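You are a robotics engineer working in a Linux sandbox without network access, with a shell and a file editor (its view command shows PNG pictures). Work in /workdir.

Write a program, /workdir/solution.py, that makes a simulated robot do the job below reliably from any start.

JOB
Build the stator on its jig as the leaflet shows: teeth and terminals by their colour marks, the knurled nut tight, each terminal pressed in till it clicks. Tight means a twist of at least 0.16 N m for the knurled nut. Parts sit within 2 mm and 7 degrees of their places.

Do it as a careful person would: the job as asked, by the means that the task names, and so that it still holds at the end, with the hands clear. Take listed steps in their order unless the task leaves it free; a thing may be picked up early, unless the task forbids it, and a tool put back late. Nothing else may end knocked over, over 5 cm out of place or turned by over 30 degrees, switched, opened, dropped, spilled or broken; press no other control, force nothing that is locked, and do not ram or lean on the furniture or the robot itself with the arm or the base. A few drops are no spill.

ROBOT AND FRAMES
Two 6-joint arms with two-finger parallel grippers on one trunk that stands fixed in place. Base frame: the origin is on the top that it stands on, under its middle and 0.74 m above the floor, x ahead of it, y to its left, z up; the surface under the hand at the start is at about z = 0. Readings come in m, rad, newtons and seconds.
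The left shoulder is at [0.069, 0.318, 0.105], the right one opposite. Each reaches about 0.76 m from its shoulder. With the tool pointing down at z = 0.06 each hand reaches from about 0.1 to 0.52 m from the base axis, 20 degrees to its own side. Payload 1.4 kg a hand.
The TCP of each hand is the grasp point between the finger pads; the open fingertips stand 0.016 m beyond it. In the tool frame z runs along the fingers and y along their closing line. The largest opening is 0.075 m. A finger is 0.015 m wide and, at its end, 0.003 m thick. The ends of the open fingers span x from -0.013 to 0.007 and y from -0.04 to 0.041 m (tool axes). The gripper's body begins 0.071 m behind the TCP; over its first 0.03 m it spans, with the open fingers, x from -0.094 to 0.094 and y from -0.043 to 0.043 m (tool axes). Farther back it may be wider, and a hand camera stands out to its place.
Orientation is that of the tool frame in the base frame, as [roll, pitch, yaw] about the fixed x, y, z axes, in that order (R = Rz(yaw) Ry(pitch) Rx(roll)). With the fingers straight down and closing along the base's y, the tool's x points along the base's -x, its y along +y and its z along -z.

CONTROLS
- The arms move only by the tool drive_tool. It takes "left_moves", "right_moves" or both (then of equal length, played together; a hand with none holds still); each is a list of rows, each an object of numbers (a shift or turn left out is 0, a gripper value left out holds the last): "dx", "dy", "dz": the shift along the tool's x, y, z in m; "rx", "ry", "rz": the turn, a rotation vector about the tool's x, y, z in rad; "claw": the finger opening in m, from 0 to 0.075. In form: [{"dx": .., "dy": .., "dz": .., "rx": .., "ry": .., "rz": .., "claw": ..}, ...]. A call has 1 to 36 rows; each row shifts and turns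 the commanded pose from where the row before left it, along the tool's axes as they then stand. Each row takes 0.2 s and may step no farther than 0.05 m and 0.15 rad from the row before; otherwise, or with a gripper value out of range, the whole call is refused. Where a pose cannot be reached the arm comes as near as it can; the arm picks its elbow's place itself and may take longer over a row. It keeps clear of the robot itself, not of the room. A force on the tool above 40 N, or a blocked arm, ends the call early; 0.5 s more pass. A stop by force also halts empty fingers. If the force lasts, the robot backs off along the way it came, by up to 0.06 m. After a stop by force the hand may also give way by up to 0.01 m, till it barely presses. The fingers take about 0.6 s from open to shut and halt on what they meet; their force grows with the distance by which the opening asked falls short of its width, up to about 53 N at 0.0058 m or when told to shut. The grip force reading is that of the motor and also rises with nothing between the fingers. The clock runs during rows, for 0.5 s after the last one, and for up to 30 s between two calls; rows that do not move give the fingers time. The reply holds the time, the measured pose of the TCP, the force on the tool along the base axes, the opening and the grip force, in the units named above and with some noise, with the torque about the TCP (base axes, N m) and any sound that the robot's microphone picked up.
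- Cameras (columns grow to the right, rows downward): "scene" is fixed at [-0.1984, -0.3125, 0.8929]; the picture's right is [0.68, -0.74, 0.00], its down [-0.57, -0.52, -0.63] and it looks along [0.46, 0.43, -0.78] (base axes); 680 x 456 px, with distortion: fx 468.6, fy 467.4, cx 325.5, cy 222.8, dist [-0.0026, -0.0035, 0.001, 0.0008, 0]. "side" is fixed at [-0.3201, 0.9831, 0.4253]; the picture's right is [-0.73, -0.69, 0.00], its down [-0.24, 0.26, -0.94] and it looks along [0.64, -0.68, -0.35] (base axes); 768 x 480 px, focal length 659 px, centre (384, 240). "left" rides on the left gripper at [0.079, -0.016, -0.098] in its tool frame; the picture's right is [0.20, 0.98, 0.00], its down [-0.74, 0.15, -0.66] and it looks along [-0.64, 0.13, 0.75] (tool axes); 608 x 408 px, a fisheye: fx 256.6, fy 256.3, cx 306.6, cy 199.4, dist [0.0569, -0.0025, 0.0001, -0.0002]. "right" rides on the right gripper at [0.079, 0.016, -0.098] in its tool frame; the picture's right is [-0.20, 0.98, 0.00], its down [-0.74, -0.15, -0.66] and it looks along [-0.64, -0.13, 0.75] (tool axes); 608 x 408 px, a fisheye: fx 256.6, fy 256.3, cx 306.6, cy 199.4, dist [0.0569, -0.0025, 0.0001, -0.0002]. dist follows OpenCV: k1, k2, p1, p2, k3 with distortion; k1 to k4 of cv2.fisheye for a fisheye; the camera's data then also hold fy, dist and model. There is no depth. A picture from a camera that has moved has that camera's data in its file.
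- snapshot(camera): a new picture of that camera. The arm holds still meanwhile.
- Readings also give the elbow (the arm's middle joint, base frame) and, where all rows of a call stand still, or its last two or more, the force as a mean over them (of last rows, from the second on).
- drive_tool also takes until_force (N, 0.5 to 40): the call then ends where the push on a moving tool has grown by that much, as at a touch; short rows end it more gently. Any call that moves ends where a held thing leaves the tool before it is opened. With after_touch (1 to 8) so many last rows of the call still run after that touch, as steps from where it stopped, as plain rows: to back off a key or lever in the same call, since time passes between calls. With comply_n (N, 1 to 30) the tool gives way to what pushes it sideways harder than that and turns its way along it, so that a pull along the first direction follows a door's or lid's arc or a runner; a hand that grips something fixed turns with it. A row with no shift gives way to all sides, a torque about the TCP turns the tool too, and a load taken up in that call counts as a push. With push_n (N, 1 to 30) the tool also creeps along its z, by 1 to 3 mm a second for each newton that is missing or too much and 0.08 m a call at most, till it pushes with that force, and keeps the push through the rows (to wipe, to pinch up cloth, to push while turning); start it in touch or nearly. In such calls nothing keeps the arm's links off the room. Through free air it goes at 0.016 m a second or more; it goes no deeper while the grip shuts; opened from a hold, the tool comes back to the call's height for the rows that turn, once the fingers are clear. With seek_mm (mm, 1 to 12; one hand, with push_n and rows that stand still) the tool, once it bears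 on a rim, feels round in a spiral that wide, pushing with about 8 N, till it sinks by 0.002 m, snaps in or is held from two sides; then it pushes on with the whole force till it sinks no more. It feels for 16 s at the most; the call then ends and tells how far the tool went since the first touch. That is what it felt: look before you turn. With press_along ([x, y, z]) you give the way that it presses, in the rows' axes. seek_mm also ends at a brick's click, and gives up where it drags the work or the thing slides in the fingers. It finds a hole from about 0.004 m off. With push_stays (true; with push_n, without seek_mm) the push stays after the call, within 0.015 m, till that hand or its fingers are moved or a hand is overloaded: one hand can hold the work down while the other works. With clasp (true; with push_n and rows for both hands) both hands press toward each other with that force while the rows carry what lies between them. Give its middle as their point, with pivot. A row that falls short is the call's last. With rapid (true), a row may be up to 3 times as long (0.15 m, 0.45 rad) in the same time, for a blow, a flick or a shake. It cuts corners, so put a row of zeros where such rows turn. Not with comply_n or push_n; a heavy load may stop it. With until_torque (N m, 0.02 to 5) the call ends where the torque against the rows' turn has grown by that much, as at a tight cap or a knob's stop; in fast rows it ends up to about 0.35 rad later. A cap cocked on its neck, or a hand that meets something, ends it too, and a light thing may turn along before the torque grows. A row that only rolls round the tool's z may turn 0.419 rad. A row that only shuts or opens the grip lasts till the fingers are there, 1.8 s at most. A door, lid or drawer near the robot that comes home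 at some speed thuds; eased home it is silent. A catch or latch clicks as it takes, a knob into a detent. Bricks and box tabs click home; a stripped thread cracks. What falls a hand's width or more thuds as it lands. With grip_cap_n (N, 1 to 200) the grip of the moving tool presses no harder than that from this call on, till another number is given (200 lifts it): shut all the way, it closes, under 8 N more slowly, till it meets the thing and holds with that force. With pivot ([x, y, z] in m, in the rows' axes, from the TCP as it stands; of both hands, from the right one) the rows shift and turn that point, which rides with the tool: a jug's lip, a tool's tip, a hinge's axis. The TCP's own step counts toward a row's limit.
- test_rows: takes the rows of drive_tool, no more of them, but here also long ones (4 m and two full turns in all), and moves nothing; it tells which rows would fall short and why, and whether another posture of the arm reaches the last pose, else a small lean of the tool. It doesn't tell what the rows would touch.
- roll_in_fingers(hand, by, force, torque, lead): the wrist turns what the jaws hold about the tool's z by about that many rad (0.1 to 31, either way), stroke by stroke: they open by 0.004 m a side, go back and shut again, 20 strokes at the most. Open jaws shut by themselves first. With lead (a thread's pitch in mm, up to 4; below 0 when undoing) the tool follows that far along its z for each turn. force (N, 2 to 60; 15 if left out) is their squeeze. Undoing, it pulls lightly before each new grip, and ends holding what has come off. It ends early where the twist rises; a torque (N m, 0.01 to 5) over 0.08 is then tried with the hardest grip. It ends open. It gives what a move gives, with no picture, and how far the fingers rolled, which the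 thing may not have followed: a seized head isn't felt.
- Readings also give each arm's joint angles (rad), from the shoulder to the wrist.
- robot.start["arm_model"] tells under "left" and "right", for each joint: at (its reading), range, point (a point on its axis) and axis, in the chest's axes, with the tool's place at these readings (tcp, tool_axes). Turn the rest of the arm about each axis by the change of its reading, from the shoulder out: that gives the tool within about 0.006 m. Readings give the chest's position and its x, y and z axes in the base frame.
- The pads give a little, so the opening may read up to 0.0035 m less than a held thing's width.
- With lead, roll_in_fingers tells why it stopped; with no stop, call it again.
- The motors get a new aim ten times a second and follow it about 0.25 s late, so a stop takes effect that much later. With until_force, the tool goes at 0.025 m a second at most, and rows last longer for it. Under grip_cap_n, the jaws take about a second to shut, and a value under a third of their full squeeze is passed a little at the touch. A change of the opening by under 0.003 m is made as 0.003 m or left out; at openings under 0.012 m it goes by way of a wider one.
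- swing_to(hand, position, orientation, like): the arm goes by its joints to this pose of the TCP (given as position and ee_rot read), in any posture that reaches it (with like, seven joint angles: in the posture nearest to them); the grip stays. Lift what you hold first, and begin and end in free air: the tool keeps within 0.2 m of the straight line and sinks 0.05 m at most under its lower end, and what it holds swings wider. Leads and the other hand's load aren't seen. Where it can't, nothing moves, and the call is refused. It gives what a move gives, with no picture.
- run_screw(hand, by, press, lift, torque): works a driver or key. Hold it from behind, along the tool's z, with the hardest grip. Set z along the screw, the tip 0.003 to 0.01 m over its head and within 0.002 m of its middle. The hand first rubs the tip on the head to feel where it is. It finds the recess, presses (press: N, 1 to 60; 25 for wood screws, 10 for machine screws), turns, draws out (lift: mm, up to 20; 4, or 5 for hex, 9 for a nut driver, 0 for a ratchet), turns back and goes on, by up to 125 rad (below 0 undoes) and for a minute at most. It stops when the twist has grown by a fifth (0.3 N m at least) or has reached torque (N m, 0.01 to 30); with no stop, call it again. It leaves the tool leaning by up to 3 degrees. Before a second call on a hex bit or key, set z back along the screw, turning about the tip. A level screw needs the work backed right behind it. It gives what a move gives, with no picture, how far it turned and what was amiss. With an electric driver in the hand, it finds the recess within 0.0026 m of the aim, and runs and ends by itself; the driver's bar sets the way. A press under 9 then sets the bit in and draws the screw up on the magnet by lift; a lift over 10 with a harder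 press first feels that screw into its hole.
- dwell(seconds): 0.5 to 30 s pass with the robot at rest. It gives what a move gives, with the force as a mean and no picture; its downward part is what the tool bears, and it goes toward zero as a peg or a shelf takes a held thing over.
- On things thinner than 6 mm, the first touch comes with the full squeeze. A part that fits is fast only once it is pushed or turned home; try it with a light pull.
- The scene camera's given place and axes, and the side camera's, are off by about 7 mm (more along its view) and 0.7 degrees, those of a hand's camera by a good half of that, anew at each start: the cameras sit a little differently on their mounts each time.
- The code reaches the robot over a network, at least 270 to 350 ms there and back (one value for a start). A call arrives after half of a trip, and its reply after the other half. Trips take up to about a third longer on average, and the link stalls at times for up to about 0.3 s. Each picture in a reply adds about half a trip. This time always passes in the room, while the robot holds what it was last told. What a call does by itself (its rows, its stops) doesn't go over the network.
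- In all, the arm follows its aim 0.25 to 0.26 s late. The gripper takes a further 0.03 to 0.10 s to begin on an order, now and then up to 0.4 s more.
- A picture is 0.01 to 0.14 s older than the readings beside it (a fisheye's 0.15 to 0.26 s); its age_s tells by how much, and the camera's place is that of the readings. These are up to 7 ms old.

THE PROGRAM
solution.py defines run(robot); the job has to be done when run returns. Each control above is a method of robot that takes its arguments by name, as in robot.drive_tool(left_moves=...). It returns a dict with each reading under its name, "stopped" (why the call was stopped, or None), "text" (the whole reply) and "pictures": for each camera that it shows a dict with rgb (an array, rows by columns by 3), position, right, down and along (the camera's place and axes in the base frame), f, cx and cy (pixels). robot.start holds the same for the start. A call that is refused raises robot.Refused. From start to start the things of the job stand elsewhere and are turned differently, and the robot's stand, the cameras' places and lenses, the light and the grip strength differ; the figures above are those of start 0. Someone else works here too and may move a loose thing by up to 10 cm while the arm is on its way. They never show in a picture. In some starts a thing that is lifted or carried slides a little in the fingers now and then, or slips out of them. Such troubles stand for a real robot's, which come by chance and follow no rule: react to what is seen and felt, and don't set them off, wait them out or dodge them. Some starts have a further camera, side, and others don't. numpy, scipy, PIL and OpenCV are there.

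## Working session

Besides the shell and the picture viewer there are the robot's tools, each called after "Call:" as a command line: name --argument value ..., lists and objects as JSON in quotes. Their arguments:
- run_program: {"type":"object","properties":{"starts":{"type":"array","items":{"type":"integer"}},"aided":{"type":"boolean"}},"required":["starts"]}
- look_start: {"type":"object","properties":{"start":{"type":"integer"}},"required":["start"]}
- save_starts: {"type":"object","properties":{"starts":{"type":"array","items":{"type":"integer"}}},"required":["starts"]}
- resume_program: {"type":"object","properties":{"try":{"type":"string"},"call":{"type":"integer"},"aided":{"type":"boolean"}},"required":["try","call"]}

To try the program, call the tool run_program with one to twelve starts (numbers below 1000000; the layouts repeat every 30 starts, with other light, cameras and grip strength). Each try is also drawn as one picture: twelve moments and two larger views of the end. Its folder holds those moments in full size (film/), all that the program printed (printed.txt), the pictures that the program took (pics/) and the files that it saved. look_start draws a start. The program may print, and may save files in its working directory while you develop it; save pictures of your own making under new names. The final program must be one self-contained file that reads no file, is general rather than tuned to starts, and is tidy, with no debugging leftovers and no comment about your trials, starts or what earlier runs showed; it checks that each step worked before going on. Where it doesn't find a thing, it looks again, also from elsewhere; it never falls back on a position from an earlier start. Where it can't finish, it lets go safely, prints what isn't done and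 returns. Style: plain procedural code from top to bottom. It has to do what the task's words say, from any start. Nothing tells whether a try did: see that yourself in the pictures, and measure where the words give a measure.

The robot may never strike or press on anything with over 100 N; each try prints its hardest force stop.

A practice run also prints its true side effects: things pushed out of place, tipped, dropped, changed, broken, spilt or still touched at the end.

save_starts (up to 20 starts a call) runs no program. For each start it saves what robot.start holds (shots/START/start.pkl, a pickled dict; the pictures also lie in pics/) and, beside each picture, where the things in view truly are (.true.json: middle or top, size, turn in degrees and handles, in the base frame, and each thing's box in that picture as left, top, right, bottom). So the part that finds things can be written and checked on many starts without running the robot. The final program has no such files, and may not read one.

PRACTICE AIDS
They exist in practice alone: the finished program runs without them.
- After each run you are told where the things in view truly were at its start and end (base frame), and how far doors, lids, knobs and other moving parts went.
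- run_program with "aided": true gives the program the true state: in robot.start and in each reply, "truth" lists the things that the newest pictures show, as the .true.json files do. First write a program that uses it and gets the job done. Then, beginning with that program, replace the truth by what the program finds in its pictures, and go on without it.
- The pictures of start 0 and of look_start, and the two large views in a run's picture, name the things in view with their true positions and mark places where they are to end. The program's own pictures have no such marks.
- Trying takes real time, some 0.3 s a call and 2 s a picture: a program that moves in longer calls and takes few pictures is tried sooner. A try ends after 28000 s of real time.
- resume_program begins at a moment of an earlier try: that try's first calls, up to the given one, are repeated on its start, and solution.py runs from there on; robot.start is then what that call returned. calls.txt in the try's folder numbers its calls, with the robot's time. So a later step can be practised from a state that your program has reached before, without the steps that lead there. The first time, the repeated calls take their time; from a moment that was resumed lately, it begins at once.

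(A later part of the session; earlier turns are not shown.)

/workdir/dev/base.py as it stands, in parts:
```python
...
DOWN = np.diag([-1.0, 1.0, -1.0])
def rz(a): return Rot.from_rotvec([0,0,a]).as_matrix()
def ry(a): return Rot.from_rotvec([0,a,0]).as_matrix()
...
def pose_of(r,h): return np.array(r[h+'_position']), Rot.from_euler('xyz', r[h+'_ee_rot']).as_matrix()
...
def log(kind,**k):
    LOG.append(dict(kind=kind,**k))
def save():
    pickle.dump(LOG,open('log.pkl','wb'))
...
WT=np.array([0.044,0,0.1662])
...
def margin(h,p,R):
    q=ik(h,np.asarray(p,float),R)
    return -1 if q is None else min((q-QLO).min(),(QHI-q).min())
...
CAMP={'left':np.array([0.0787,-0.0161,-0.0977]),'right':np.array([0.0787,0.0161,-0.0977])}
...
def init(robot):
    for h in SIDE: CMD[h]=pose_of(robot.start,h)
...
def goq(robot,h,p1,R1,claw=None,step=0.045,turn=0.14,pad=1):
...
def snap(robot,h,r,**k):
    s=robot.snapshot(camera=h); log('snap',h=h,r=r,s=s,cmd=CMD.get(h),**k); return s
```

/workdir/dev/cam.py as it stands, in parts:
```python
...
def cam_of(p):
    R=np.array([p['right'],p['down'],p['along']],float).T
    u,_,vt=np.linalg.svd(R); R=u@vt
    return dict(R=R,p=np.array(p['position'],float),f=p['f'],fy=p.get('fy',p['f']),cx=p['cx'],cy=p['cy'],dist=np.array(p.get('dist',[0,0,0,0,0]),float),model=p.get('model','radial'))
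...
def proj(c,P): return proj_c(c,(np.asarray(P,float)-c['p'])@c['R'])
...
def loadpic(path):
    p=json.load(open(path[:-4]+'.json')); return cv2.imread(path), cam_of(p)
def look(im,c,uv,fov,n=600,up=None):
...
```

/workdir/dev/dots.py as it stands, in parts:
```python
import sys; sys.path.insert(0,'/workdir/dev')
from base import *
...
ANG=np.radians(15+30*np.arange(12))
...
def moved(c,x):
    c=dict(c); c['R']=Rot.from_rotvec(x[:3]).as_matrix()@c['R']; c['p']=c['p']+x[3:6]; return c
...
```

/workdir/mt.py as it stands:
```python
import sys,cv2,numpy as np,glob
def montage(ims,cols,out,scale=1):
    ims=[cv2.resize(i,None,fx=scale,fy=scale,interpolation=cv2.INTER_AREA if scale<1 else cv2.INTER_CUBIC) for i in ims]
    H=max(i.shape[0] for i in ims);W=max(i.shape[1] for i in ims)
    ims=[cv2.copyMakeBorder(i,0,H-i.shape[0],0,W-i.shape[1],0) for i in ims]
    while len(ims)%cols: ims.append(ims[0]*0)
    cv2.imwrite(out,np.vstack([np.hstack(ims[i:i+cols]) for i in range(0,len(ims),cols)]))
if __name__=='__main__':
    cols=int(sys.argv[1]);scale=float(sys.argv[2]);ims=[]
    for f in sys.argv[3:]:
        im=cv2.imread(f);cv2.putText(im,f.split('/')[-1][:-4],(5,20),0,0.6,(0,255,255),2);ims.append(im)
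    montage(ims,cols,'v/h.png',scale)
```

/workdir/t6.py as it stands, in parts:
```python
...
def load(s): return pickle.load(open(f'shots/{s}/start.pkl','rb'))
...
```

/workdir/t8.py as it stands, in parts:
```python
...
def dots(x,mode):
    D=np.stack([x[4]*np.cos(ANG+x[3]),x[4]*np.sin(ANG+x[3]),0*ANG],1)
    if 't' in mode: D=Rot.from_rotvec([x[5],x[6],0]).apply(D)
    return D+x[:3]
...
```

```bash
cd /workdir; cat > t3.py <<'E'
import sys; sys.path.insert(0,'dev')
from cam import *
L=[(9,(335,365),30),(9,(440,370),30),(14,(120,320),36),(14,(210,345),34),(18,(132,330),36),(18,(75,295),28),(23,(235,370),34),(9,(125,300),55)]
ims=[]
for n,(u,v),f in L:
    im,c=loadpic(f'runs/004_start0/pics/{n:03d}_left.png')
    ims.append(look(im,c,(607-u,407-v),f,500,up=(0,0,1)))
cv2.imwrite('v/h.png',np.vstack([np.hstack(ims[i*4:i*4+4]) for i in range(2)]))
E
python3 t3.py
```

```text
(no output)
```

View /workdir/v/h.png

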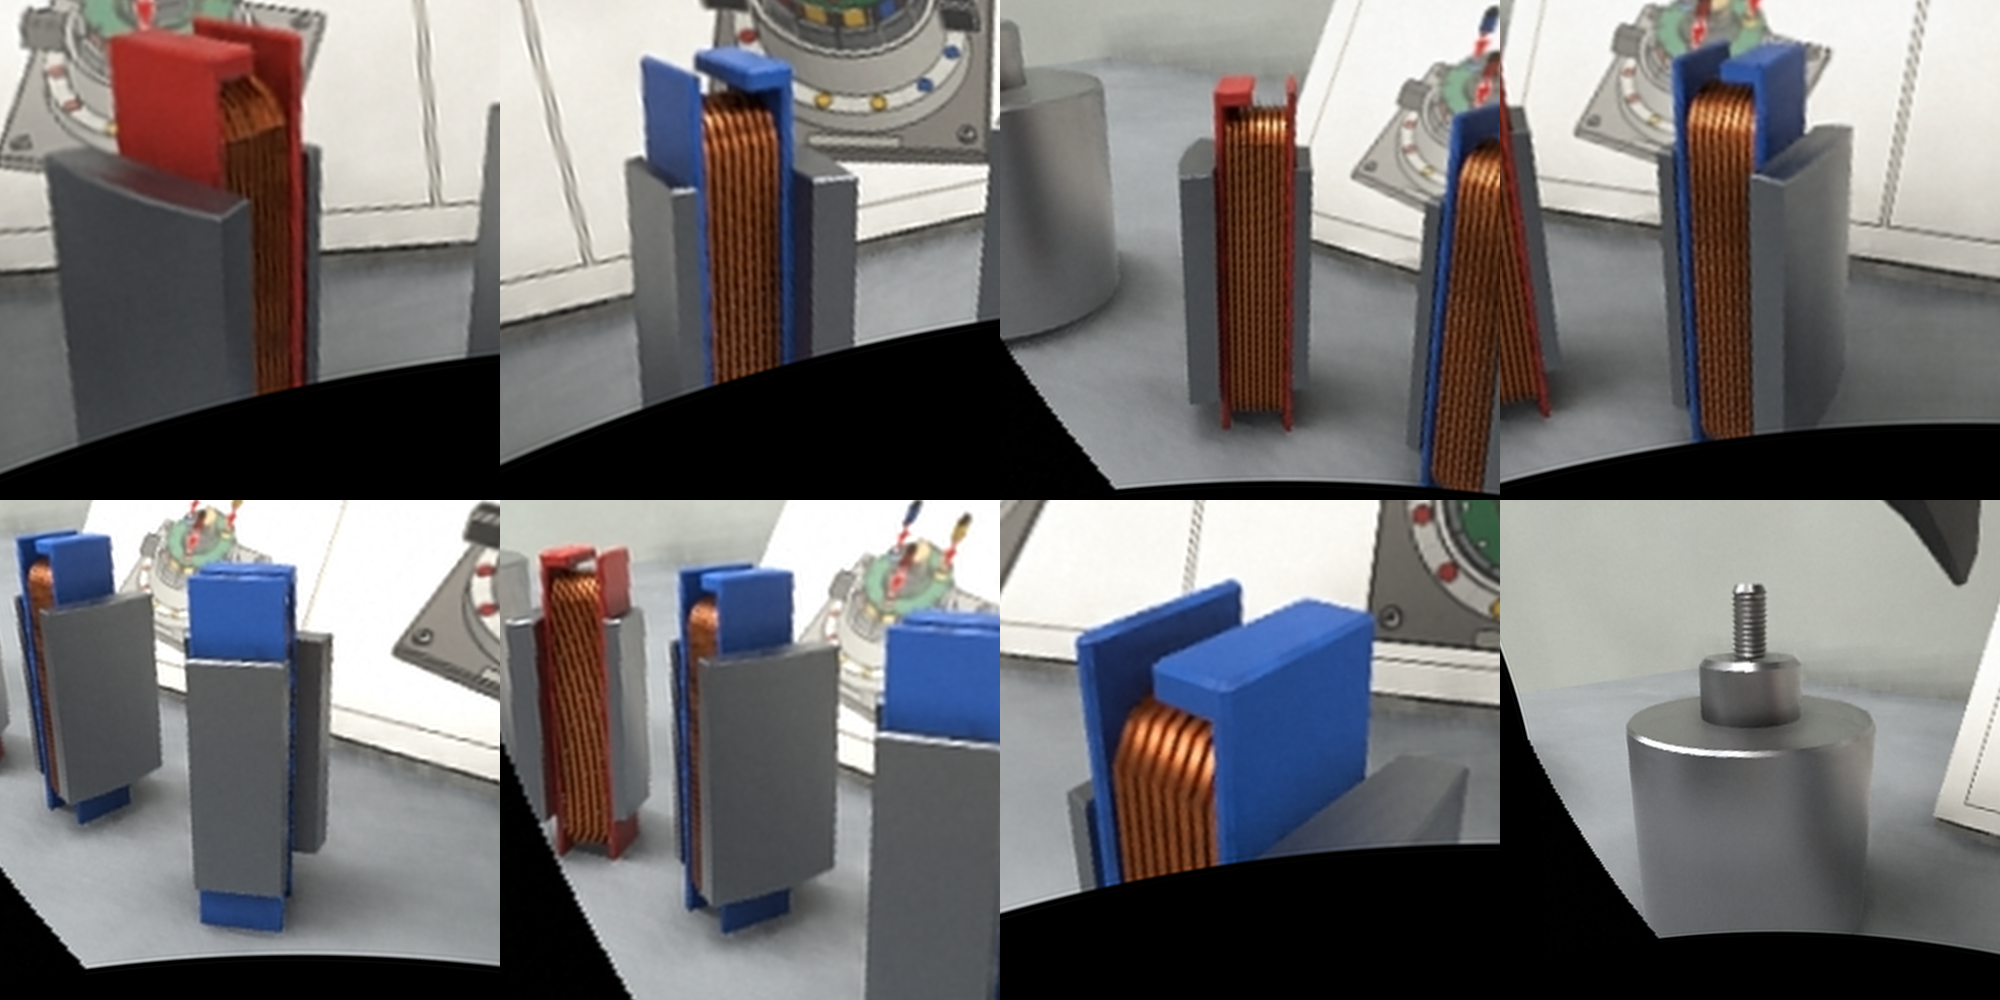

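```bash
cd /workdir; cat > dev/e3.py <<'E'
def aim(h,target,dist,az,tilt,roll=0.0,off=-0.25):
    R=rz(az)@ry(-tilt)@rz(roll)@DOWN
    d=R@np.array([off,0,1.0]); d/=np.linalg.norm(d)
    c=np.array(target)-d*dist
    return c-R@CAMP[h],R
def run(robot):
    init(robot)
    def go(h,p,R,claw=None,pic=True):
        m=margin(h,np.array(p),R)
        if m<0.01: print('skip',h,p,m); return
        r=goq(robot,h,p,R,claw=claw,pad=1)
        if pic: snap(robot,h,r)
        return r
    go('right',[0.33,-0.3,0.17],ry(-0.1)@DOWN,pic=False)
    go('left',[0.25,0.55,0.2],rz(0.9)@ry(-0.3)@DOWN,pic=False)
    go('left',[0.3,0.3,0.22],ry(-0.3)@DOWN,pic=False)
    Rl=rz(-np.pi/2)@ry(-np.pi/2)@DOWN
    go('left',[0.2,0.06,0.30],Rl,pic=False)
    for yaw,claw in ((0,0.075),(np.pi/2,0.075),(np.pi/2,0.013),(0,0.013),(-np.pi/2,0.013),(-np.pi/2,0.075)):
        R=rz(yaw)@DOWN
        r=go('right',np.array([0.24,-0.12,0.33])+R@WT-[0,0,0.0],R,claw=claw,pic=True)
        snap(robot,'left',r)
    go('left',[0.3,0.3,0.22],ry(-0.3)@DOWN,pic=False)
    for name,t in (('board',(0.417,-0.02,0.01)),('nut',(0.341,-0.177,0.01)),('holder',(0.27,-0.135,0.01)),('tr',(0.25,-0.215,0.005)),('ty',(0.165,-0.035,0.005))):
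        az=np.arctan2(t[1]+0.3,t[0]-0.06)
        for tilt,dist,off,z in ((0,0.15,-0.3,0),(0.55,0.11,-0.2,0)):
            p,R=aim('right',t,dist+(0.03 if name=='board' and tilt==0 else 0),az,tilt,off=off)
            if name=='board': p[2]=max(p[2],0.095)
            up=p.copy(); up[2]=0.14
            go('right',up,R,pic=False); go('right',p,R); go('right',up,R,pic=False)
    go('right',[0.33,-0.3,0.17],ry(-0.1)@DOWN,pic=False)
    for name,t in (('jig',(0.285,0.235,0.02)),('sleeve',(0.381,0.62,0.015)),('mandrel',(0.448,0.461,0.07))):
        az=np.arctan2(t[1]-0.3,t[0]-0.06)
        for tilt,dist,off in ((0,0.17,-0.3),(0.5,0.13,-0.2)):
            p,R=aim('left',t,dist,az,tilt,off=off)
            if name=='jig': p[2]=max(p[2],0.095)
            up=p.copy(); up[2]=0.14
            go('left',up,R,pic=False); go('left',p,R); go('left',up,R,pic=False)
    save()
E
cat dev/base.py dev/e3.py > solution.py
```

```text
(no output)
```

Call:
run_program --starts '[0]'

```text
start 0: the program ran to its end; ended at 107 s after 72 calls; force stops 0; side effects: none; picture: runs/006_start0/film.png
truly, at the start (base frame, m): red wound tooth middle [0.349, 0.102, 0.031], turned -34.0 degrees; red wound tooth middle [0.156, 0.506, 0.031], turned -48.0 degrees; yellow wound tooth middle [0.073, 0.072, 0.031], turned -67.0 degrees; yellow wound tooth middle [0.341, 0.345, 0.031], turned 34.0 degrees; blue wound tooth middle [0.482, 0.086, 0.031], turned 68.0 degrees; blue wound tooth middle [0.455, 0.284, 0.031], turned 31.0 degrees; red wound tooth middle [0.454, 0.381, 0.031], turned 131.0 degrees; red wound tooth middle [0.522, -0.056, 0.031], turned -151.0 degrees; yellow wound tooth middle [0.169, 0.434, 0.031], turned -169.0 degrees; yellow wound tooth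 middle [0.328, 0.014, 0.031], turned 7.0 degrees; blue wound tooth middle [0.461, 0.336, 0.031], turned -91.0 degrees; blue wound tooth middle [0.411, 0.129, 0.031], turned -113.0 degrees; stator sleeve middle [0.381, 0.62, 0.015], turned 32.0 degrees; centring mandrel middle [0.448, 0.461, 0.041], turned -89.0 degrees; connection board middle [0.417, -0.02, 0.008], turned -85.0 degrees; knurled nut middle [0.341, -0.177, 0.01], turned -69.0 degrees
truly, at the end (base frame, m): red wound tooth middle [0.349, 0.102, 0.031], turned -34.0 degrees; red wound tooth middle [0.156, 0.506, 0.031], turned -48.0 degrees; yellow wound tooth middle [0.073, 0.072, 0.031], turned -67.0 degrees; yellow wound tooth middle [0.341, 0.345, 0.031], turned 34.0 degrees; blue wound tooth middle [0.482, 0.086, 0.031], turned 68.0 degrees; blue wound tooth middle [0.455, 0.284, 0.031], turned 31.0 degrees; red wound tooth middle [0.454, 0.381, 0.031], turned 131.0 degrees; red wound tooth middle [0.522, -0.056, 0.031], turned -151.0 degrees; yellow wound tooth middle [0.169, 0.434, 0.031], turned -169.0 degrees; yellow wound tooth middle [0.328, 0.014, 0.031], turned 7.0 degrees; blue wound tooth middle [0.461, 0.336, 0.031], turned -91.0 degrees; blue wound tooth middle [0.411, 0.129, 0.031], turned -113.0 degrees; stator sleeve middle [0.381, 0.62, 0.015], turned 32.0 degrees; centring mandrel middle [0.448, 0.461, 0.041], turned -89.0 degrees; connection board middle [0.417, -0.02, 0.008], turned -85.0 degrees; knurled nut middle [0.341, -0.177, 0.01], turned -69.0 degrees
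skip right [ 0.24   -0.076   0.1638] -0.2971944901923447
skip right [ 0.24   -0.076   0.1638] -0.2971944901923447
skip right [ 0.4482 -0.016   0.14  ] -1
skip right [ 0.4482 -0.016   0.095 ] -1
skip right [ 0.4482 -0.016   0.14  ] -1
skip left [0.3908 0.6525 0.14  ] -1
skip left [0.3908 0.6525 0.0801] -1
skip left [0.3908 0.6525 0.14  ] -1
skip left [0.4694 0.4873 0.14  ] -1
skip left [0.4694 0.4873 0.1351] -1
skip left [0.4694 0.4873 0.14  ] -1
```

```bash
cd /workdir; ls runs; ls runs/006_start0/pics/*.png | xargs -n1 basename | tr '\n' ' '
```

```text
002_start1
004_start0
005_start2
006_start0
000_left.png 000_right.png 000_scene.png 000_side.png 008_right.png 009_left.png 011_right.png 012_left.png 015_right.png 016_left.png 019_right.png 020_left.png 021_left.png 022_left.png 027_right.png 032_right.png 037_right.png 042_right.png 047_right.png 052_right.png 057_right.png 062_right.png 067_right.png 074_left.png 079_left.png 084_left.png 089_left.png 
```

```bash
cd /workdir; P=runs/006_start0/pics; python3 mt.py 3 1.05 $P/009_left.png $P/012_left.png $P/016_left.png $P/020_left.png $P/015_right.png $P/027_right.png $P/037_right.png $P/047_right.png $P/057_right.png $P/067_right.png $P/079_left.png $P/084_left.png
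```

```text
(no output)
```

View /workdir/v/h.png

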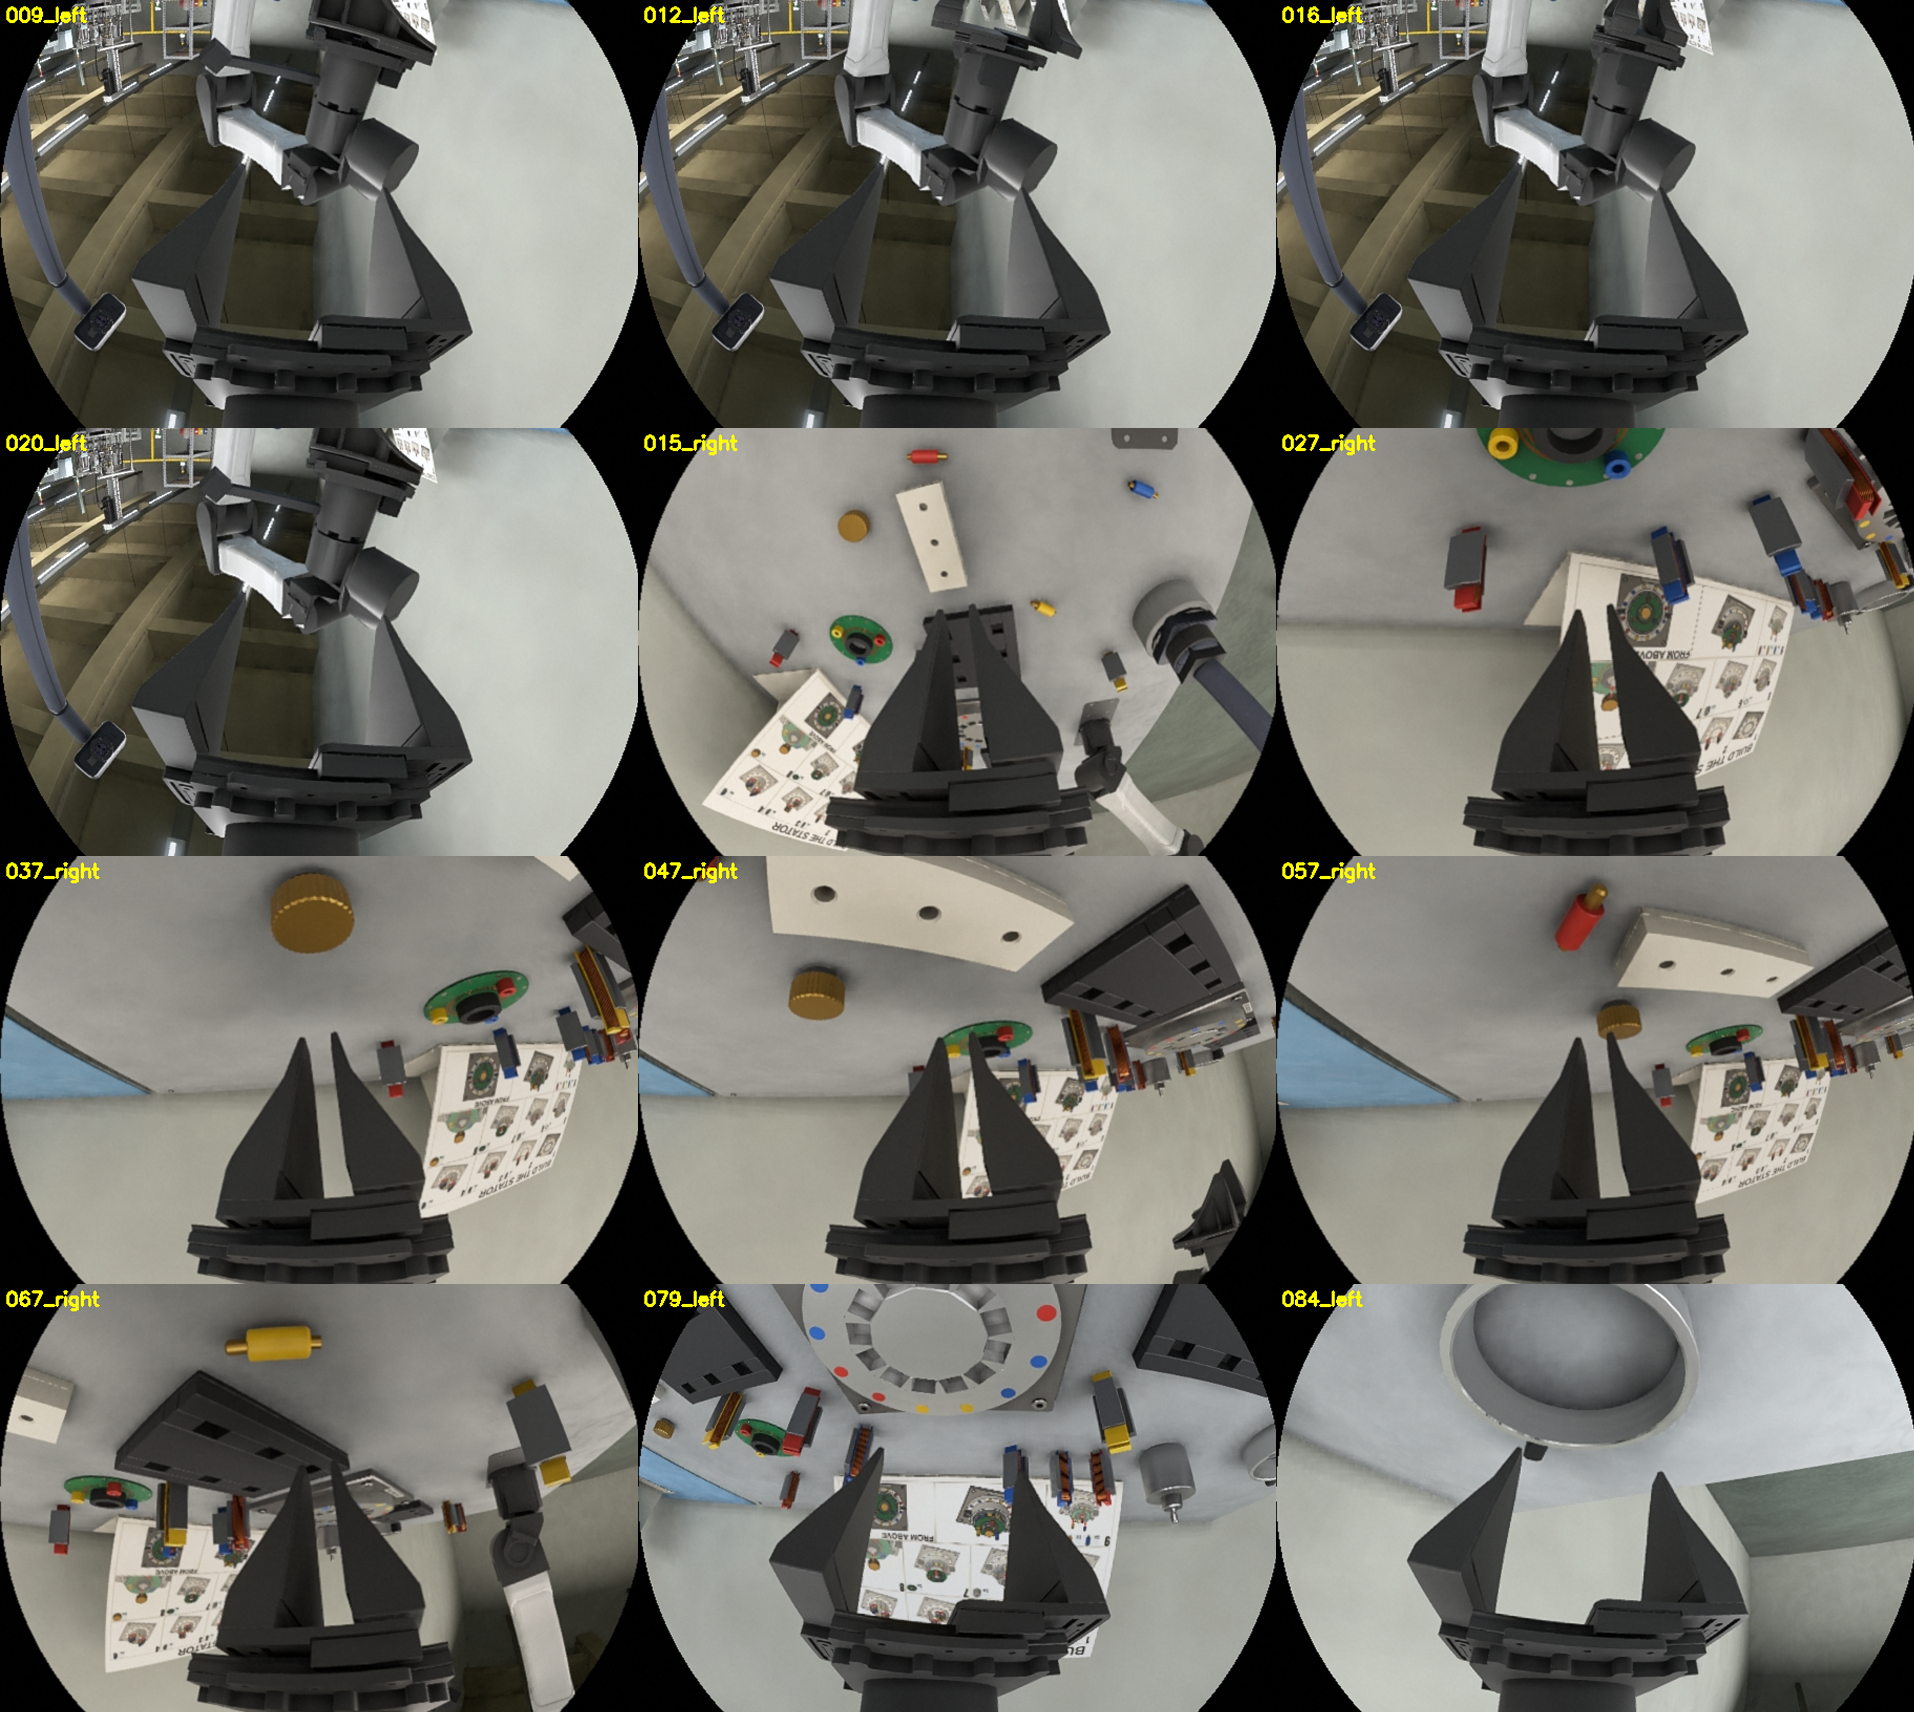

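```bash
cd /workdir; cat > t9.py <<'E'
import sys; sys.path.insert(0,'dev')
from base import *
from cam import *
from mt import montage
L=pickle.load(open('runs/006_start0/log.pkl','rb'))
S=[e for e in L if e['kind']=='snap']
ims=[]
for e,ys in ((S[-2],(0.0375,-0.0375)),(S[0],(-0.0375,))):
  h=e['h'];p=e['s']['pictures'][h];c=cam_of(p);pt,Rt=pose_of(e['r'],h)
  for y in ys:
    res=0.0002
    xs=np.arange(-0.09,0.03,res);zs=np.arange(-0.09,0.03,res)
    P=np.stack(np.broadcast_arrays(xs[None,:],y,zs[:,None]),-1)@Rt.T+pt
    m=proj(c,P).astype(np.float32)
    im=cv2.remap(p['rgb'][:,:,::-1],m[...,0],m[...,1],cv2.INTER_CUBIC)
    im=(255*(im/255.)**0.55).astype(np.uint8)
    for x in np.arange(-0.09,0.03,0.01):
        for z in np.arange(-0.09,0.03,0.01):
            cv2.drawMarker(im,(int(round((x+0.09)/res)),int(round((z+0.09)/res))),(255,0,255) if abs(x)>0.001 and abs(z)>0.001 else (0,0,255),0,5)
    ims.append(im)
montage(ims,3,'v/h.png')
E
python3 t9.py
```

```text
(no output)
```

View /workdir/v/h.png

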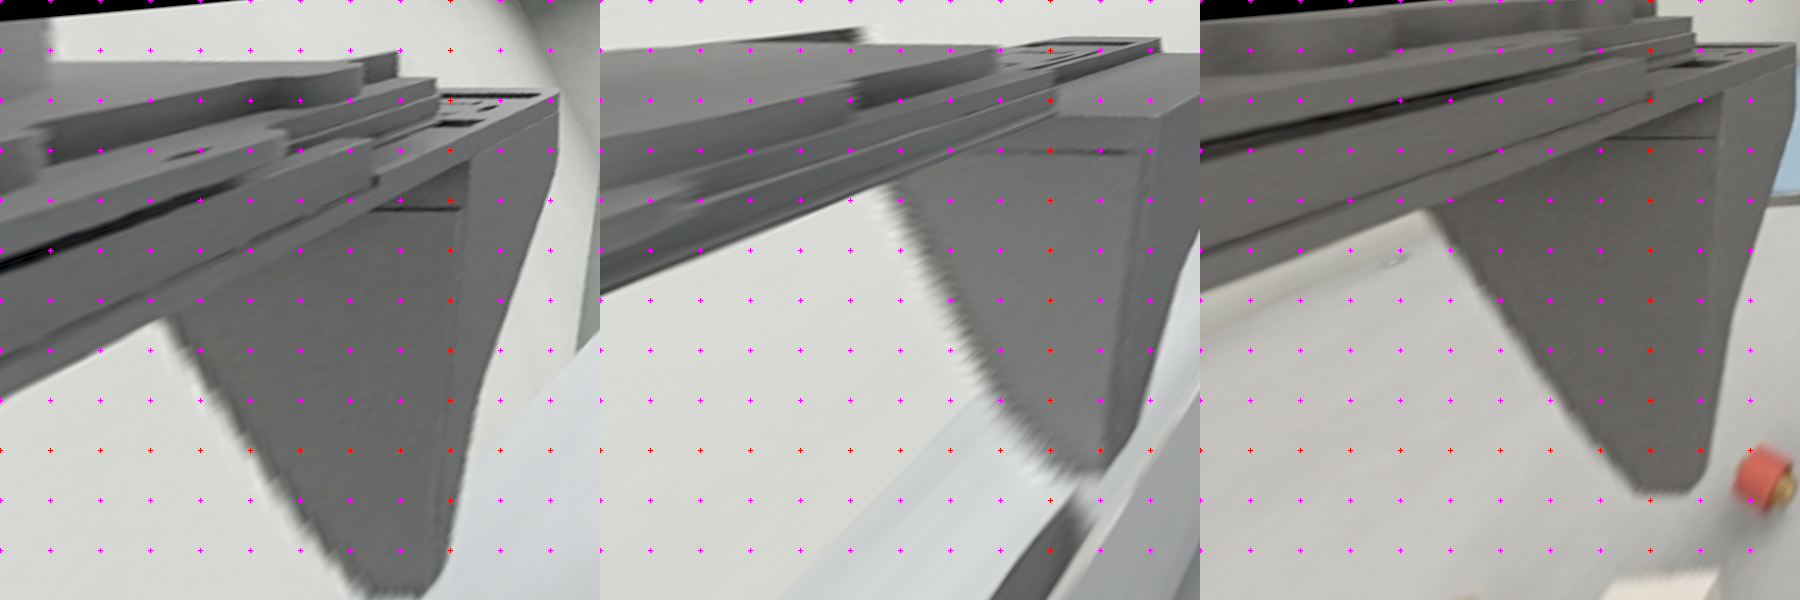

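```bash
cd /workdir; cat > dev/fit.py <<'E'
import sys; sys.path.insert(0,'/workdir/dev')
from base import *
from cam import *
STEEL,COPPER,RED,YELLOW,BLUE,DARK,GREEN,BRASS,NONE=range(9)
TINT=np.array([[100,100,100],[125,62,28],[190,45,40],[205,165,40],[40,85,185],[40,40,40],[30,110,55],[160,115,40],[140,140,140]],float)
def prism(poly,z0,z1,mat,axes=(0,1,2),step=0.0015,counts=None):
    poly=np.array(poly,float); n=len(poly); nx=np.roll(poly,-1,0); t=nx-poly
    if np.sum(poly[:,0]*nx[:,1]-poly[:,1]*nx[:,0])<0: return prism(poly[::-1],z0,z1,mat,axes,step,counts)
    L=np.linalg.norm(t,axis=1); N=np.c_[t[:,1]/L,-t[:,0]/L,np.zeros(n)]; Z=np.array([0,0,1.0])
    planes=np.r_[np.c_[N,(N[:,:2]*poly).sum(1)],[[0,0,1,z1],[0,0,-1,-z0]]]
    E=[]
    for i in range(n):
        E+=[(np.r_[poly[i],z0],np.r_[poly[i],z1],N[i-1],N[i]),(np.r_[poly[i],z0],np.r_[nx[i],z0],N[i],-Z),(np.r_[poly[i],z1],np.r_[nx[i],z1],N[i],Z)]
    S=[]; cn=[]
    for j,(a,b,n1,n2) in enumerate(E):
        l=np.linalg.norm(b-a); k=max(1,int(round(l/step))) if counts is None else counts[j]; cn.append(k)
        S+=[(a+(b-a)*(i+0.5)/k,(b-a)/l,n1,n2) for i in range(k)]
    o=np.argsort(axes)
    return dict(planes=np.c_[planes[:,:3][:,o],planes[:,3]],S=np.array(S)[:,:,o],mat=mat,counts=cn)
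def join(solids):
    F=max(len(s['planes']) for s in solids)
    pl=np.array([np.r_[s['planes'],np.repeat(s['planes'][:1],F-len(s['planes']),0)] for s in solids])
    return dict(planes=pl,S=np.concatenate([s['S'] for s in solids]),own=np.concatenate([np.full(len(s['S']),i) for i,s in enumerate(solids)]),mat=np.array([s['mat'] for s in solids]),solids=solids)
def cast(planes,C,D):
    den=np.einsum('sfk,nk->nsf',planes[...,:3],D); num=planes[...,3]-planes[...,:3]@C
    t=num/np.where(np.abs(den)<1e-12,1e-12,den)
    tin=np.where(den<0,t,0).max(2); tout=np.where(den>=0,t,np.inf).min(2)
    tin=np.where(tin<tout,tin,np.inf); i=tin.argmin(1); d=tin.min(1)
    return np.where(np.isfinite(d),i,-1),d
def outline(M,C):
    P,T,n1,n2=M['S'].transpose(1,0,2); V=P-C
    f1,f2=(V*n1).sum(1)<0,(V*n2).sum(1)<0; idx=np.nonzero(f1!=f2)[0]
    O=np.cross(T[idx],V[idx]); O/=np.linalg.norm(O,axis=1,keepdims=True); O*=np.sign((O*(n1+n2)[idx]).sum(1))[:,None]
    eps=0.0008*np.linalg.norm(V[idx],axis=1)[:,None]
    a,_=cast(M['planes'],C,V[idx]-eps*O*0.2); b,_=cast(M['planes'],C,V[idx]+eps*O*2)
    ma=M['mat'][a]; mb=np.where(b<0,NONE,M['mat'][b]); ok=(a==M['own'][idx])&(ma!=mb)
    return idx[ok],O[ok],ma[ok],mb[ok]
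def channels():
    W=np.zeros((9,9,3)); g=np.ones(3)/3**.5
    for a in range(9):
        for b in range(9):
            A,B=TINT[a]-TINT[a].mean(),TINT[b]-TINT[b].mean()
            if np.abs(A).sum()>1 and np.abs(B).sum()>1 and COPPER in (a,b) and a!=b and BLUE not in (a,b):
                w=np.cross(g,TINT[COPPER]); w*=np.sign(w@(A-B))
            else: w=A-B
            if np.linalg.norm(w)>1: W[a,b]=w/np.linalg.norm(w)
    return W
CH=channels()
def profiles(img,c,P,O,ma,mb,rng,step=0.25):
    u=proj(c,P); n=proj(c,P+1e-4*O)-u; n/=np.linalg.norm(n,axis=1,keepdims=True)
    s=np.arange(-rng-0.75,rng+0.76,step); m=(u[:,None]+s[None,:,None]*n[:,None]).astype(np.float32)
    I=cv2.remap(img,m[...,0],m[...,1],cv2.INTER_CUBIC,borderMode=cv2.BORDER_REPLICATE); k=int(round(1.5/step))
    G=I[:,:-k]-I[:,k:]; w=CH[ma,mb]; grey=np.abs(w).sum(1)==0
    r=np.where(grey[:,None],np.abs(G.mean(2))*0.8,np.maximum((G*w[:,None]).sum(2),0))
    r[(u[:,0]<3)|(u[:,0]>img.shape[1]-4)|(u[:,1]<3)|(u[:,1]>img.shape[0]-4)]=0
    return u,n,s[k//2:-k//2],r
def peaks(s,r,sig):
    sc=r*np.exp(-0.5*(s/sig)**2); pk=np.zeros_like(r,bool); pk[:,1:-1]=(r[:,1:-1]>=r[:,:-2])&(r[:,1:-1]>r[:,2:])
    i=np.clip((sc*pk).argmax(1),1,len(s)-2); j=np.arange(len(r)); a,b,c=r[j,i-1],r[j,i],r[j,i+1]
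    off=s[i]+(s[1]-s[0])*np.clip(0.5*(a-c)/np.minimum(a-2*b+c,-1e-6),-1,1)
    return off,np.clip((b*pk[j,i]-3)/15,0,1)
def draw(img,c,P,ma=None,scale=6,pad=12,box=None):
    u=proj(c,P); 
    x0,y0=np.maximum(u.min(0)-pad,0).astype(int); x1,y1=np.minimum(u.max(0)+pad,[img.shape[1],img.shape[0]]).astype(int)
    if box: x0,y0,x1,y1=box
    if scale>20: scale=scale/max(x1-x0,y1-y0)
    im=cv2.resize(np.clip(img[y0:y1,x0:x1,::-1],0,255).astype(np.uint8),None,fx=scale,fy=scale,interpolation=cv2.INTER_CUBIC)
    for p in u: cv2.circle(im,tuple(np.round(((p-[x0,y0]+0.5)*scale-0.5)*16).astype(int)),16,(0,255,0),-1,cv2.LINE_AA,4)
    return im
def tooth(d,col,old=None):
    r0,r1,r2,r3,fl,hi,ho,hs,hb,hb2,z0,z1,H,capl,capt,cw,cz0,cz1,fl2,hs2=np.array(d)/1000
    arc=lambda r,h,n:[(np.sqrt(r*r-y*y),y) for y in np.linspace(-h,h,n)]
    box=lambda a,b,h:[(a,-h),(b,-h),(b,h),(a,h)]
    rr=0.004
    cp=[(s*(cw-rr+rr*np.cos(a)),z+e*(rr*np.sin(a)-rr)) for s,z,e,an in ((1,cz1,1,(0,.5,1,1.57)),(-1,cz1,1,(1.57,1,.5,0)),(-1,cz0,-1,(0,.5,1,1.57)),(1,cz0,-1,(1.57,1,.5,0))) for a in an]
    A=[([(r0,-hs),(r1,-hs2),(r1,hs2),(r0,hs)],z0,z1,STEEL),([(r2,-hb2)]+arc(r3,hb,7)+[(r2,hb2)],z0,z1,STEEL),(box(r1,r1+fl,hi),0,H,col),(box(r2-fl2,r2,ho),0,H,col),(box(r2-capl,r2-fl2,ho),H-capt,H,col),(cp,r1+fl,r2-fl2,COPPER,(1,2,0))]
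    return join([prism(*a,counts=old['solids'][i]['counts'] if old else None) for i,a in enumerate(A)])
TN='r0,r1,r2,r3,fl,hi,ho,hs,hb,hb2,z0,z1,H,capl,capt,cw,cz0,cz1,fl2,hs2'.split(',')
E
cat > t10.py <<'E'
import sys; sys.path.insert(0,'dev')
from fit import *
from mt import montage
from scipy.optimize import least_squares
T=[t for t in json.load(open('shots/0/pics/000_scene.true.json'))['things'] if 'tooth' in t['name']]
d=np.array([30,33,46,52,1.3,7,7,7.5,13,12,7,47,61,6.5,2.5,7,1.5,55,1.3,8.0])
ims=[]
for n in (9,14,18,23):
    im,c=loadpic(f'runs/004_start0/pics/{n:03d}_left.png'); img=im[:,:,::-1].astype(np.float32)
    Ps=[]
    for t in T:
        col={'r':RED,'y':YELLOW,'b':BLUE}[t['name'][0]]; M=tooth(d,col); R=rz(np.radians(t['yaw'])); p=np.array([*t['centre'][:2],0])-R@[0.041,0,0]
        if np.linalg.norm(p-c['p'])>0.2: continue
        i,O,ma,mb=outline(M,R.T@(c['p']-p)); P=M['S'][i,0]@R.T+p
        if proj(c,P)[:,1].max()>0: Ps.append(P); print(n,t['centre'],t['yaw'],proj(c,P).mean(0))
    ims.append(draw(img,c,np.concatenate(Ps),scale=1.6,box=(0,0,608,250))[::-1,::-1])
montage(ims,2,'v/h.png')
E
python3 t10.py
```

```text
9 [0.455, 0.284, 0.031] 31.0 [60.7123 12.996 ]
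9 [0.454, 0.381, 0.031] 131.0 [290.8076  14.6789]
9 [0.169, 0.434, 0.031] -169.0 [753.7589 135.1966]
9 [0.461, 0.336, 0.031] -91.0 [175.1486   8.6842]
14 [0.349, 0.102, 0.031] -34.0 [-193.6157   -8.1   ]
14 [0.341, 0.345, 0.031] 34.0 [812.6814 -70.2653]
14 [0.455, 0.284, 0.031] 31.0 [286.2247   9.1684]
14 [0.454, 0.381, 0.031] 131.0 [510.4851  90.7209]
14 [0.461, 0.336, 0.031] -91.0 [421.9712  57.9852]
14 [0.411, 0.129, 0.031] -113.0 [-86.6285   1.1519]
18 [0.349, 0.102, 0.031] -34.0 [-168.3488 -114.3968]
18 [0.341, 0.345, 0.031] 34.0 [798.2136 128.8254]
18 [0.482, 0.086, 0.031] 68.0 [69.2353 36.2631]
18 [0.455, 0.284, 0.031] 31.0 [492.2004  78.3835]
18 [0.454, 0.381, 0.031] 131.0 [599.0474 143.9133]
18 [0.411, 0.129, 0.031] -113.0 [ 26.0755 -72.7731]
23 [0.482, 0.086, 0.031] 68.0 [231.1748  44.7235]
23 [0.455, 0.284, 0.031] 31.0 [587.8199 140.3605]
23 [0.328, 0.014, 0.031] 7.0 [-212.6489 -126.7652]
23 [0.411, 0.129, 0.031] -113.0 [421.3258 -58.5661]
```

View /workdir/v/h.png

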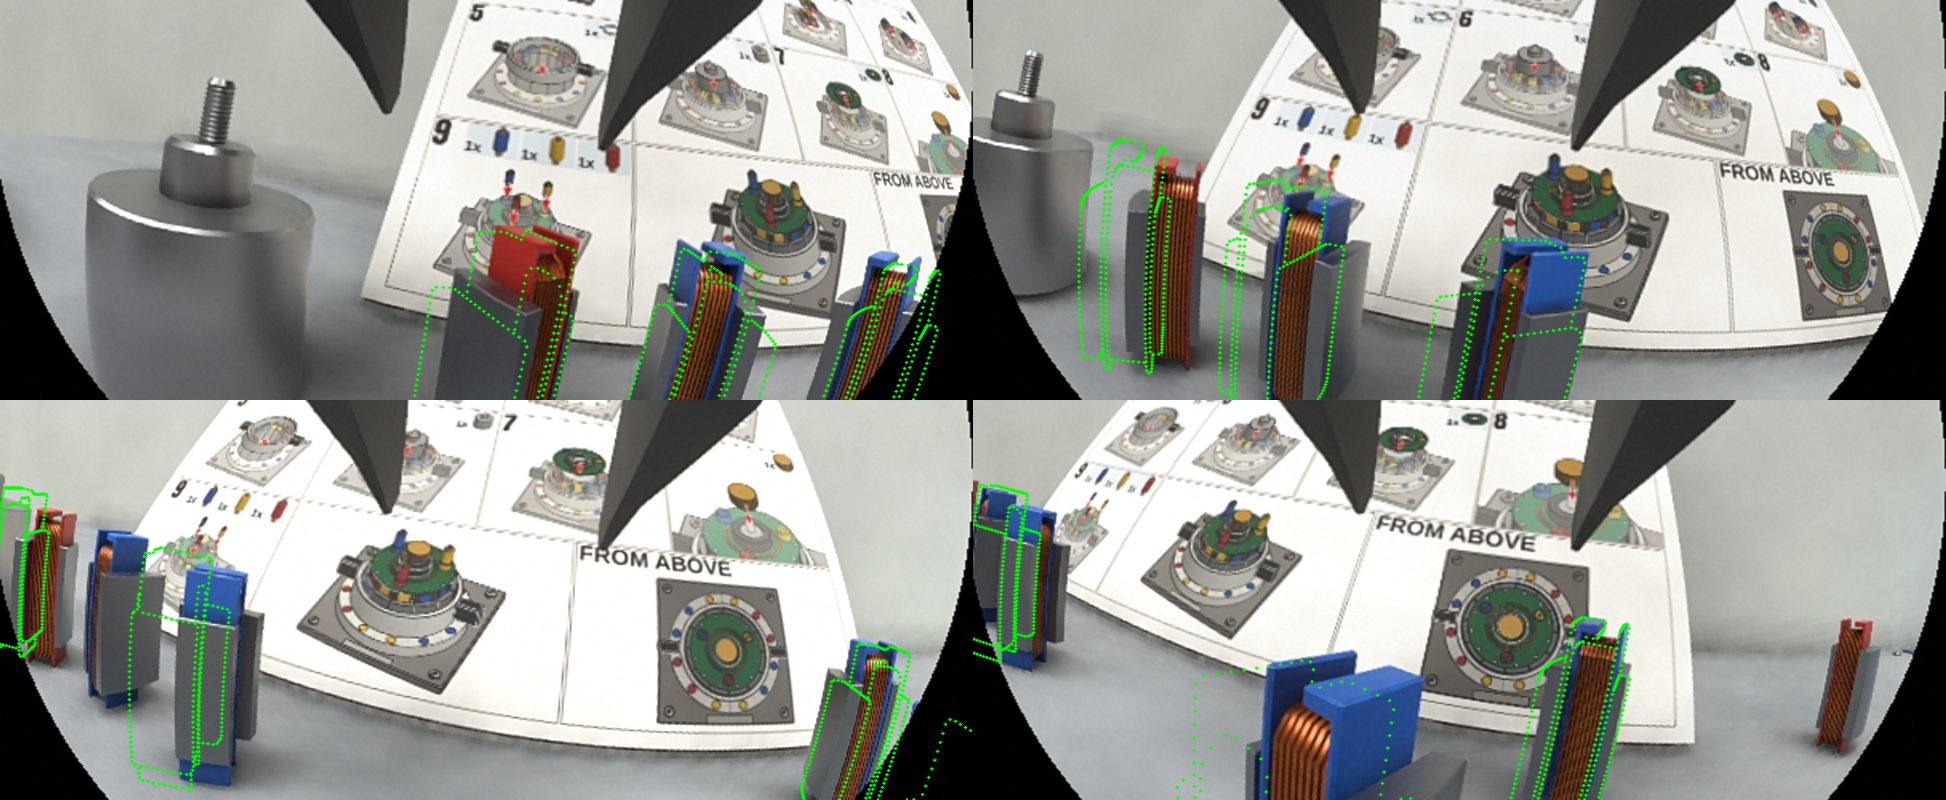

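```bash
cd /workdir; cat > t11.py <<'E'
import sys; sys.path.insert(0,'dev')
from fit import *
from dots import ANG,moved
from mt import montage
from scipy.optimize import least_squares
T=[t for t in json.load(open('shots/2/pics/000_scene.true.json'))['things'] if 'tooth' in t['name']]
O=[o for o in pickle.load(open('runs/005_start2/dots.pkl','rb')) if o['ok'].sum()>=10]
J=np.array([0.28,0.022,0.022]); D=J+np.stack([0.065*np.cos(ANG),0.065*np.sin(ANG),0*ANG],1)
for o in O:
    y=least_squares(lambda y:(proj(moved(o['c2'],y),D[o['ok']])-o['uv'][o['ok']]).ravel(),np.zeros(6)).x; o['c3']=moved(o['c2'],y); o['img']=o['rgb'].astype(np.float32)
    m=cv2.morphologyEx((cv2.blur(o['rgb'],(3,3)).max(2)<62).astype(np.uint8),cv2.MORPH_OPEN,np.ones((9,9),np.uint8)); o['mask']=cv2.dilate(m,np.ones((7,7),np.uint8))
d=np.array([30,33,46,52,1.3,7,7,7.5,13,12,7,47,61,6.5,2.5,7,1.5,55,1.3,8.0])
X=[np.array([*t['centre'][:2],0,np.radians(t['yaw'])]) for t in T]; col=[{'r':RED,'y':YELLOW,'b':BLUE}[t['name'][0]] for t in T]
def world(P,x): return (P-[0.041,0,0])@rz(x[3]).T+x[:3]
def obs(M,x,o,rng):
    c=o['c3']; R=rz(x[3]); i,Ov,ma,mb=outline(M,R.T@(c['p']-x[:3])+[0.041,0,0]); P=world(M['S'][i,0],x)
    u,n,s,r=profiles(o['img'],c,P,Ov@R.T,ma,mb,rng)
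    ui=np.clip(u.round().astype(int),0,[607,407]); r[o['mask'][ui[:,1],ui[:,0]]>0]=0
    return i,u,n,s,r,ma,mb
V=[[o for o in O if np.linalg.norm(o['c3']['p']-x[:3])<0.27 and (lambda u:(u[0]>40)&(u[0]<570)&(u[1]>15)&(u[1]<200))(proj(o['c3'],x[:3]+[0,0,0.03]))] for x in X]
print([len(v) for v in V])
for k,x in enumerate(X):
    if len(V[k])<4: continue
    M=tooth(d,col[k])
    g=np.stack(np.meshgrid(np.arange(-10,10.1,.7),np.arange(-10,10.1,.7),np.arange(-4,4.1,1.),[0],indexing='ij'),-1).reshape(-1,4)/1000; sc=0
    for o in V[k]:
        i,u,n,s,r,ma,mb=obs(M,x,o,20)
        Jx=np.stack([((proj(o['c3'],world(M['S'][i,0],x+e*1e-4))-u)*n).sum(1)/1e-4 for e in np.eye(4)],1)
        idx=np.clip(np.round((g@Jx.T-s[0])/0.25).astype(int),0,len(s)-1); sc=sc+np.minimum(r,25)[np.arange(len(r)),idx].sum(1)
    X[k]=x+g[sc.argmax()]; print(k,g[sc.argmax()]*1000)
K=[k for k in range(len(X)) if len(V[k])>=4]; d0=d.copy()
for it,sig in enumerate((1.5,1,1,.8,.7,.6,.6,.6)):
    Ms={cl:tooth(d,cl) for cl in set(col)}; dS=[(tooth(d+e*0.01,RED,Ms[RED])['S'][:,0]-Ms[RED]['S'][:,0])/0.01 for e in np.eye(len(d))]
    A=[];b=[];W=[]; nv=len(d)+4*len(K)+2*sum(len(V[k]) for k in K); pos=len(d)+4*len(K)
    for a,k in enumerate(K):
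        M=Ms[col[k]];x=X[k]
        for o in V[k]:
            i,u,n,s,r,ma,mb=obs(M,x,o,3); off,w=peaks(s,r,sig); P=M['S'][i,0]
            Jm=np.zeros((len(i),nv))
            for j,e in enumerate(np.eye(4)): Jm[:,len(d)+4*a+j]=((proj(o['c3'],world(P,x+e*1e-4))-u)*n).sum(1)/1e-4
            if it>1:
              for j in range(len(d)): Jm[:,j]=((proj(o['c3'],world(P+dS[j][i]*0.01,x))-u)*n).sum(1)/0.01
            Jm[:,pos:pos+2]=n; pos+=2
            A.append(Jm);b.append(off);W.append(w/(1+(off/(0.6*sig))**2))
    A=np.concatenate(A);b=np.concatenate(b);W=np.concatenate(W)
    pr=np.r_[np.full(len(d),0.5),np.full(4*len(K),1.0),np.full(nv-len(d)-4*len(K),5.)]; g0=np.zeros(nv); g0[:len(d)]=(d0-d)*0.5
    dx=np.linalg.solve(A.T@(A*W[:,None])+np.diag(pr),A.T@(W*b)+g0); d=d+dx[:len(d)]
    for a,k in enumerate(K): X[k]=X[k]+dx[len(d)+4*a:][:4]
    print(it,np.sqrt((W*b*b).sum()/W.sum()).round(3),dict(zip(TN,d.round(2).tolist())) if it>5 else '')
for k in K: print(T[k]['centre'],T[k]['yaw'],((X[k][:3]-[*T[k]['centre'][:2],0])*1000).round(1),np.degrees(X[k][3]).round(1))
ims=[]
for k in K:
    for o in sorted(V[k],key=lambda o:np.linalg.norm(o['c3']['p']-X[k][:3]))[:2]:
        M=tooth(d,col[k]); i=obs(M,X[k],o,3)[0]; ims.append(draw(o['img'],o['c3'],world(M['S'][i,0],X[k]),scale=380,pad=6))
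montage(ims[:15],5,'v/h.png')
E
time python3 t11.py
```

```text
[1, 2, 0, 2, 0, 0, 2, 1, 1, 0, 0, 0]Traceback (most recent call last):
  File "/workdir/t11.py", line 45, in <module>
    A=np.concatenate(A);b=np.concatenate(b);W=np.concatenate(W)
ValueError: need at least one array to concatenate

real	0m0.819s
user	0m0.865s
sys	0m0.156s
```

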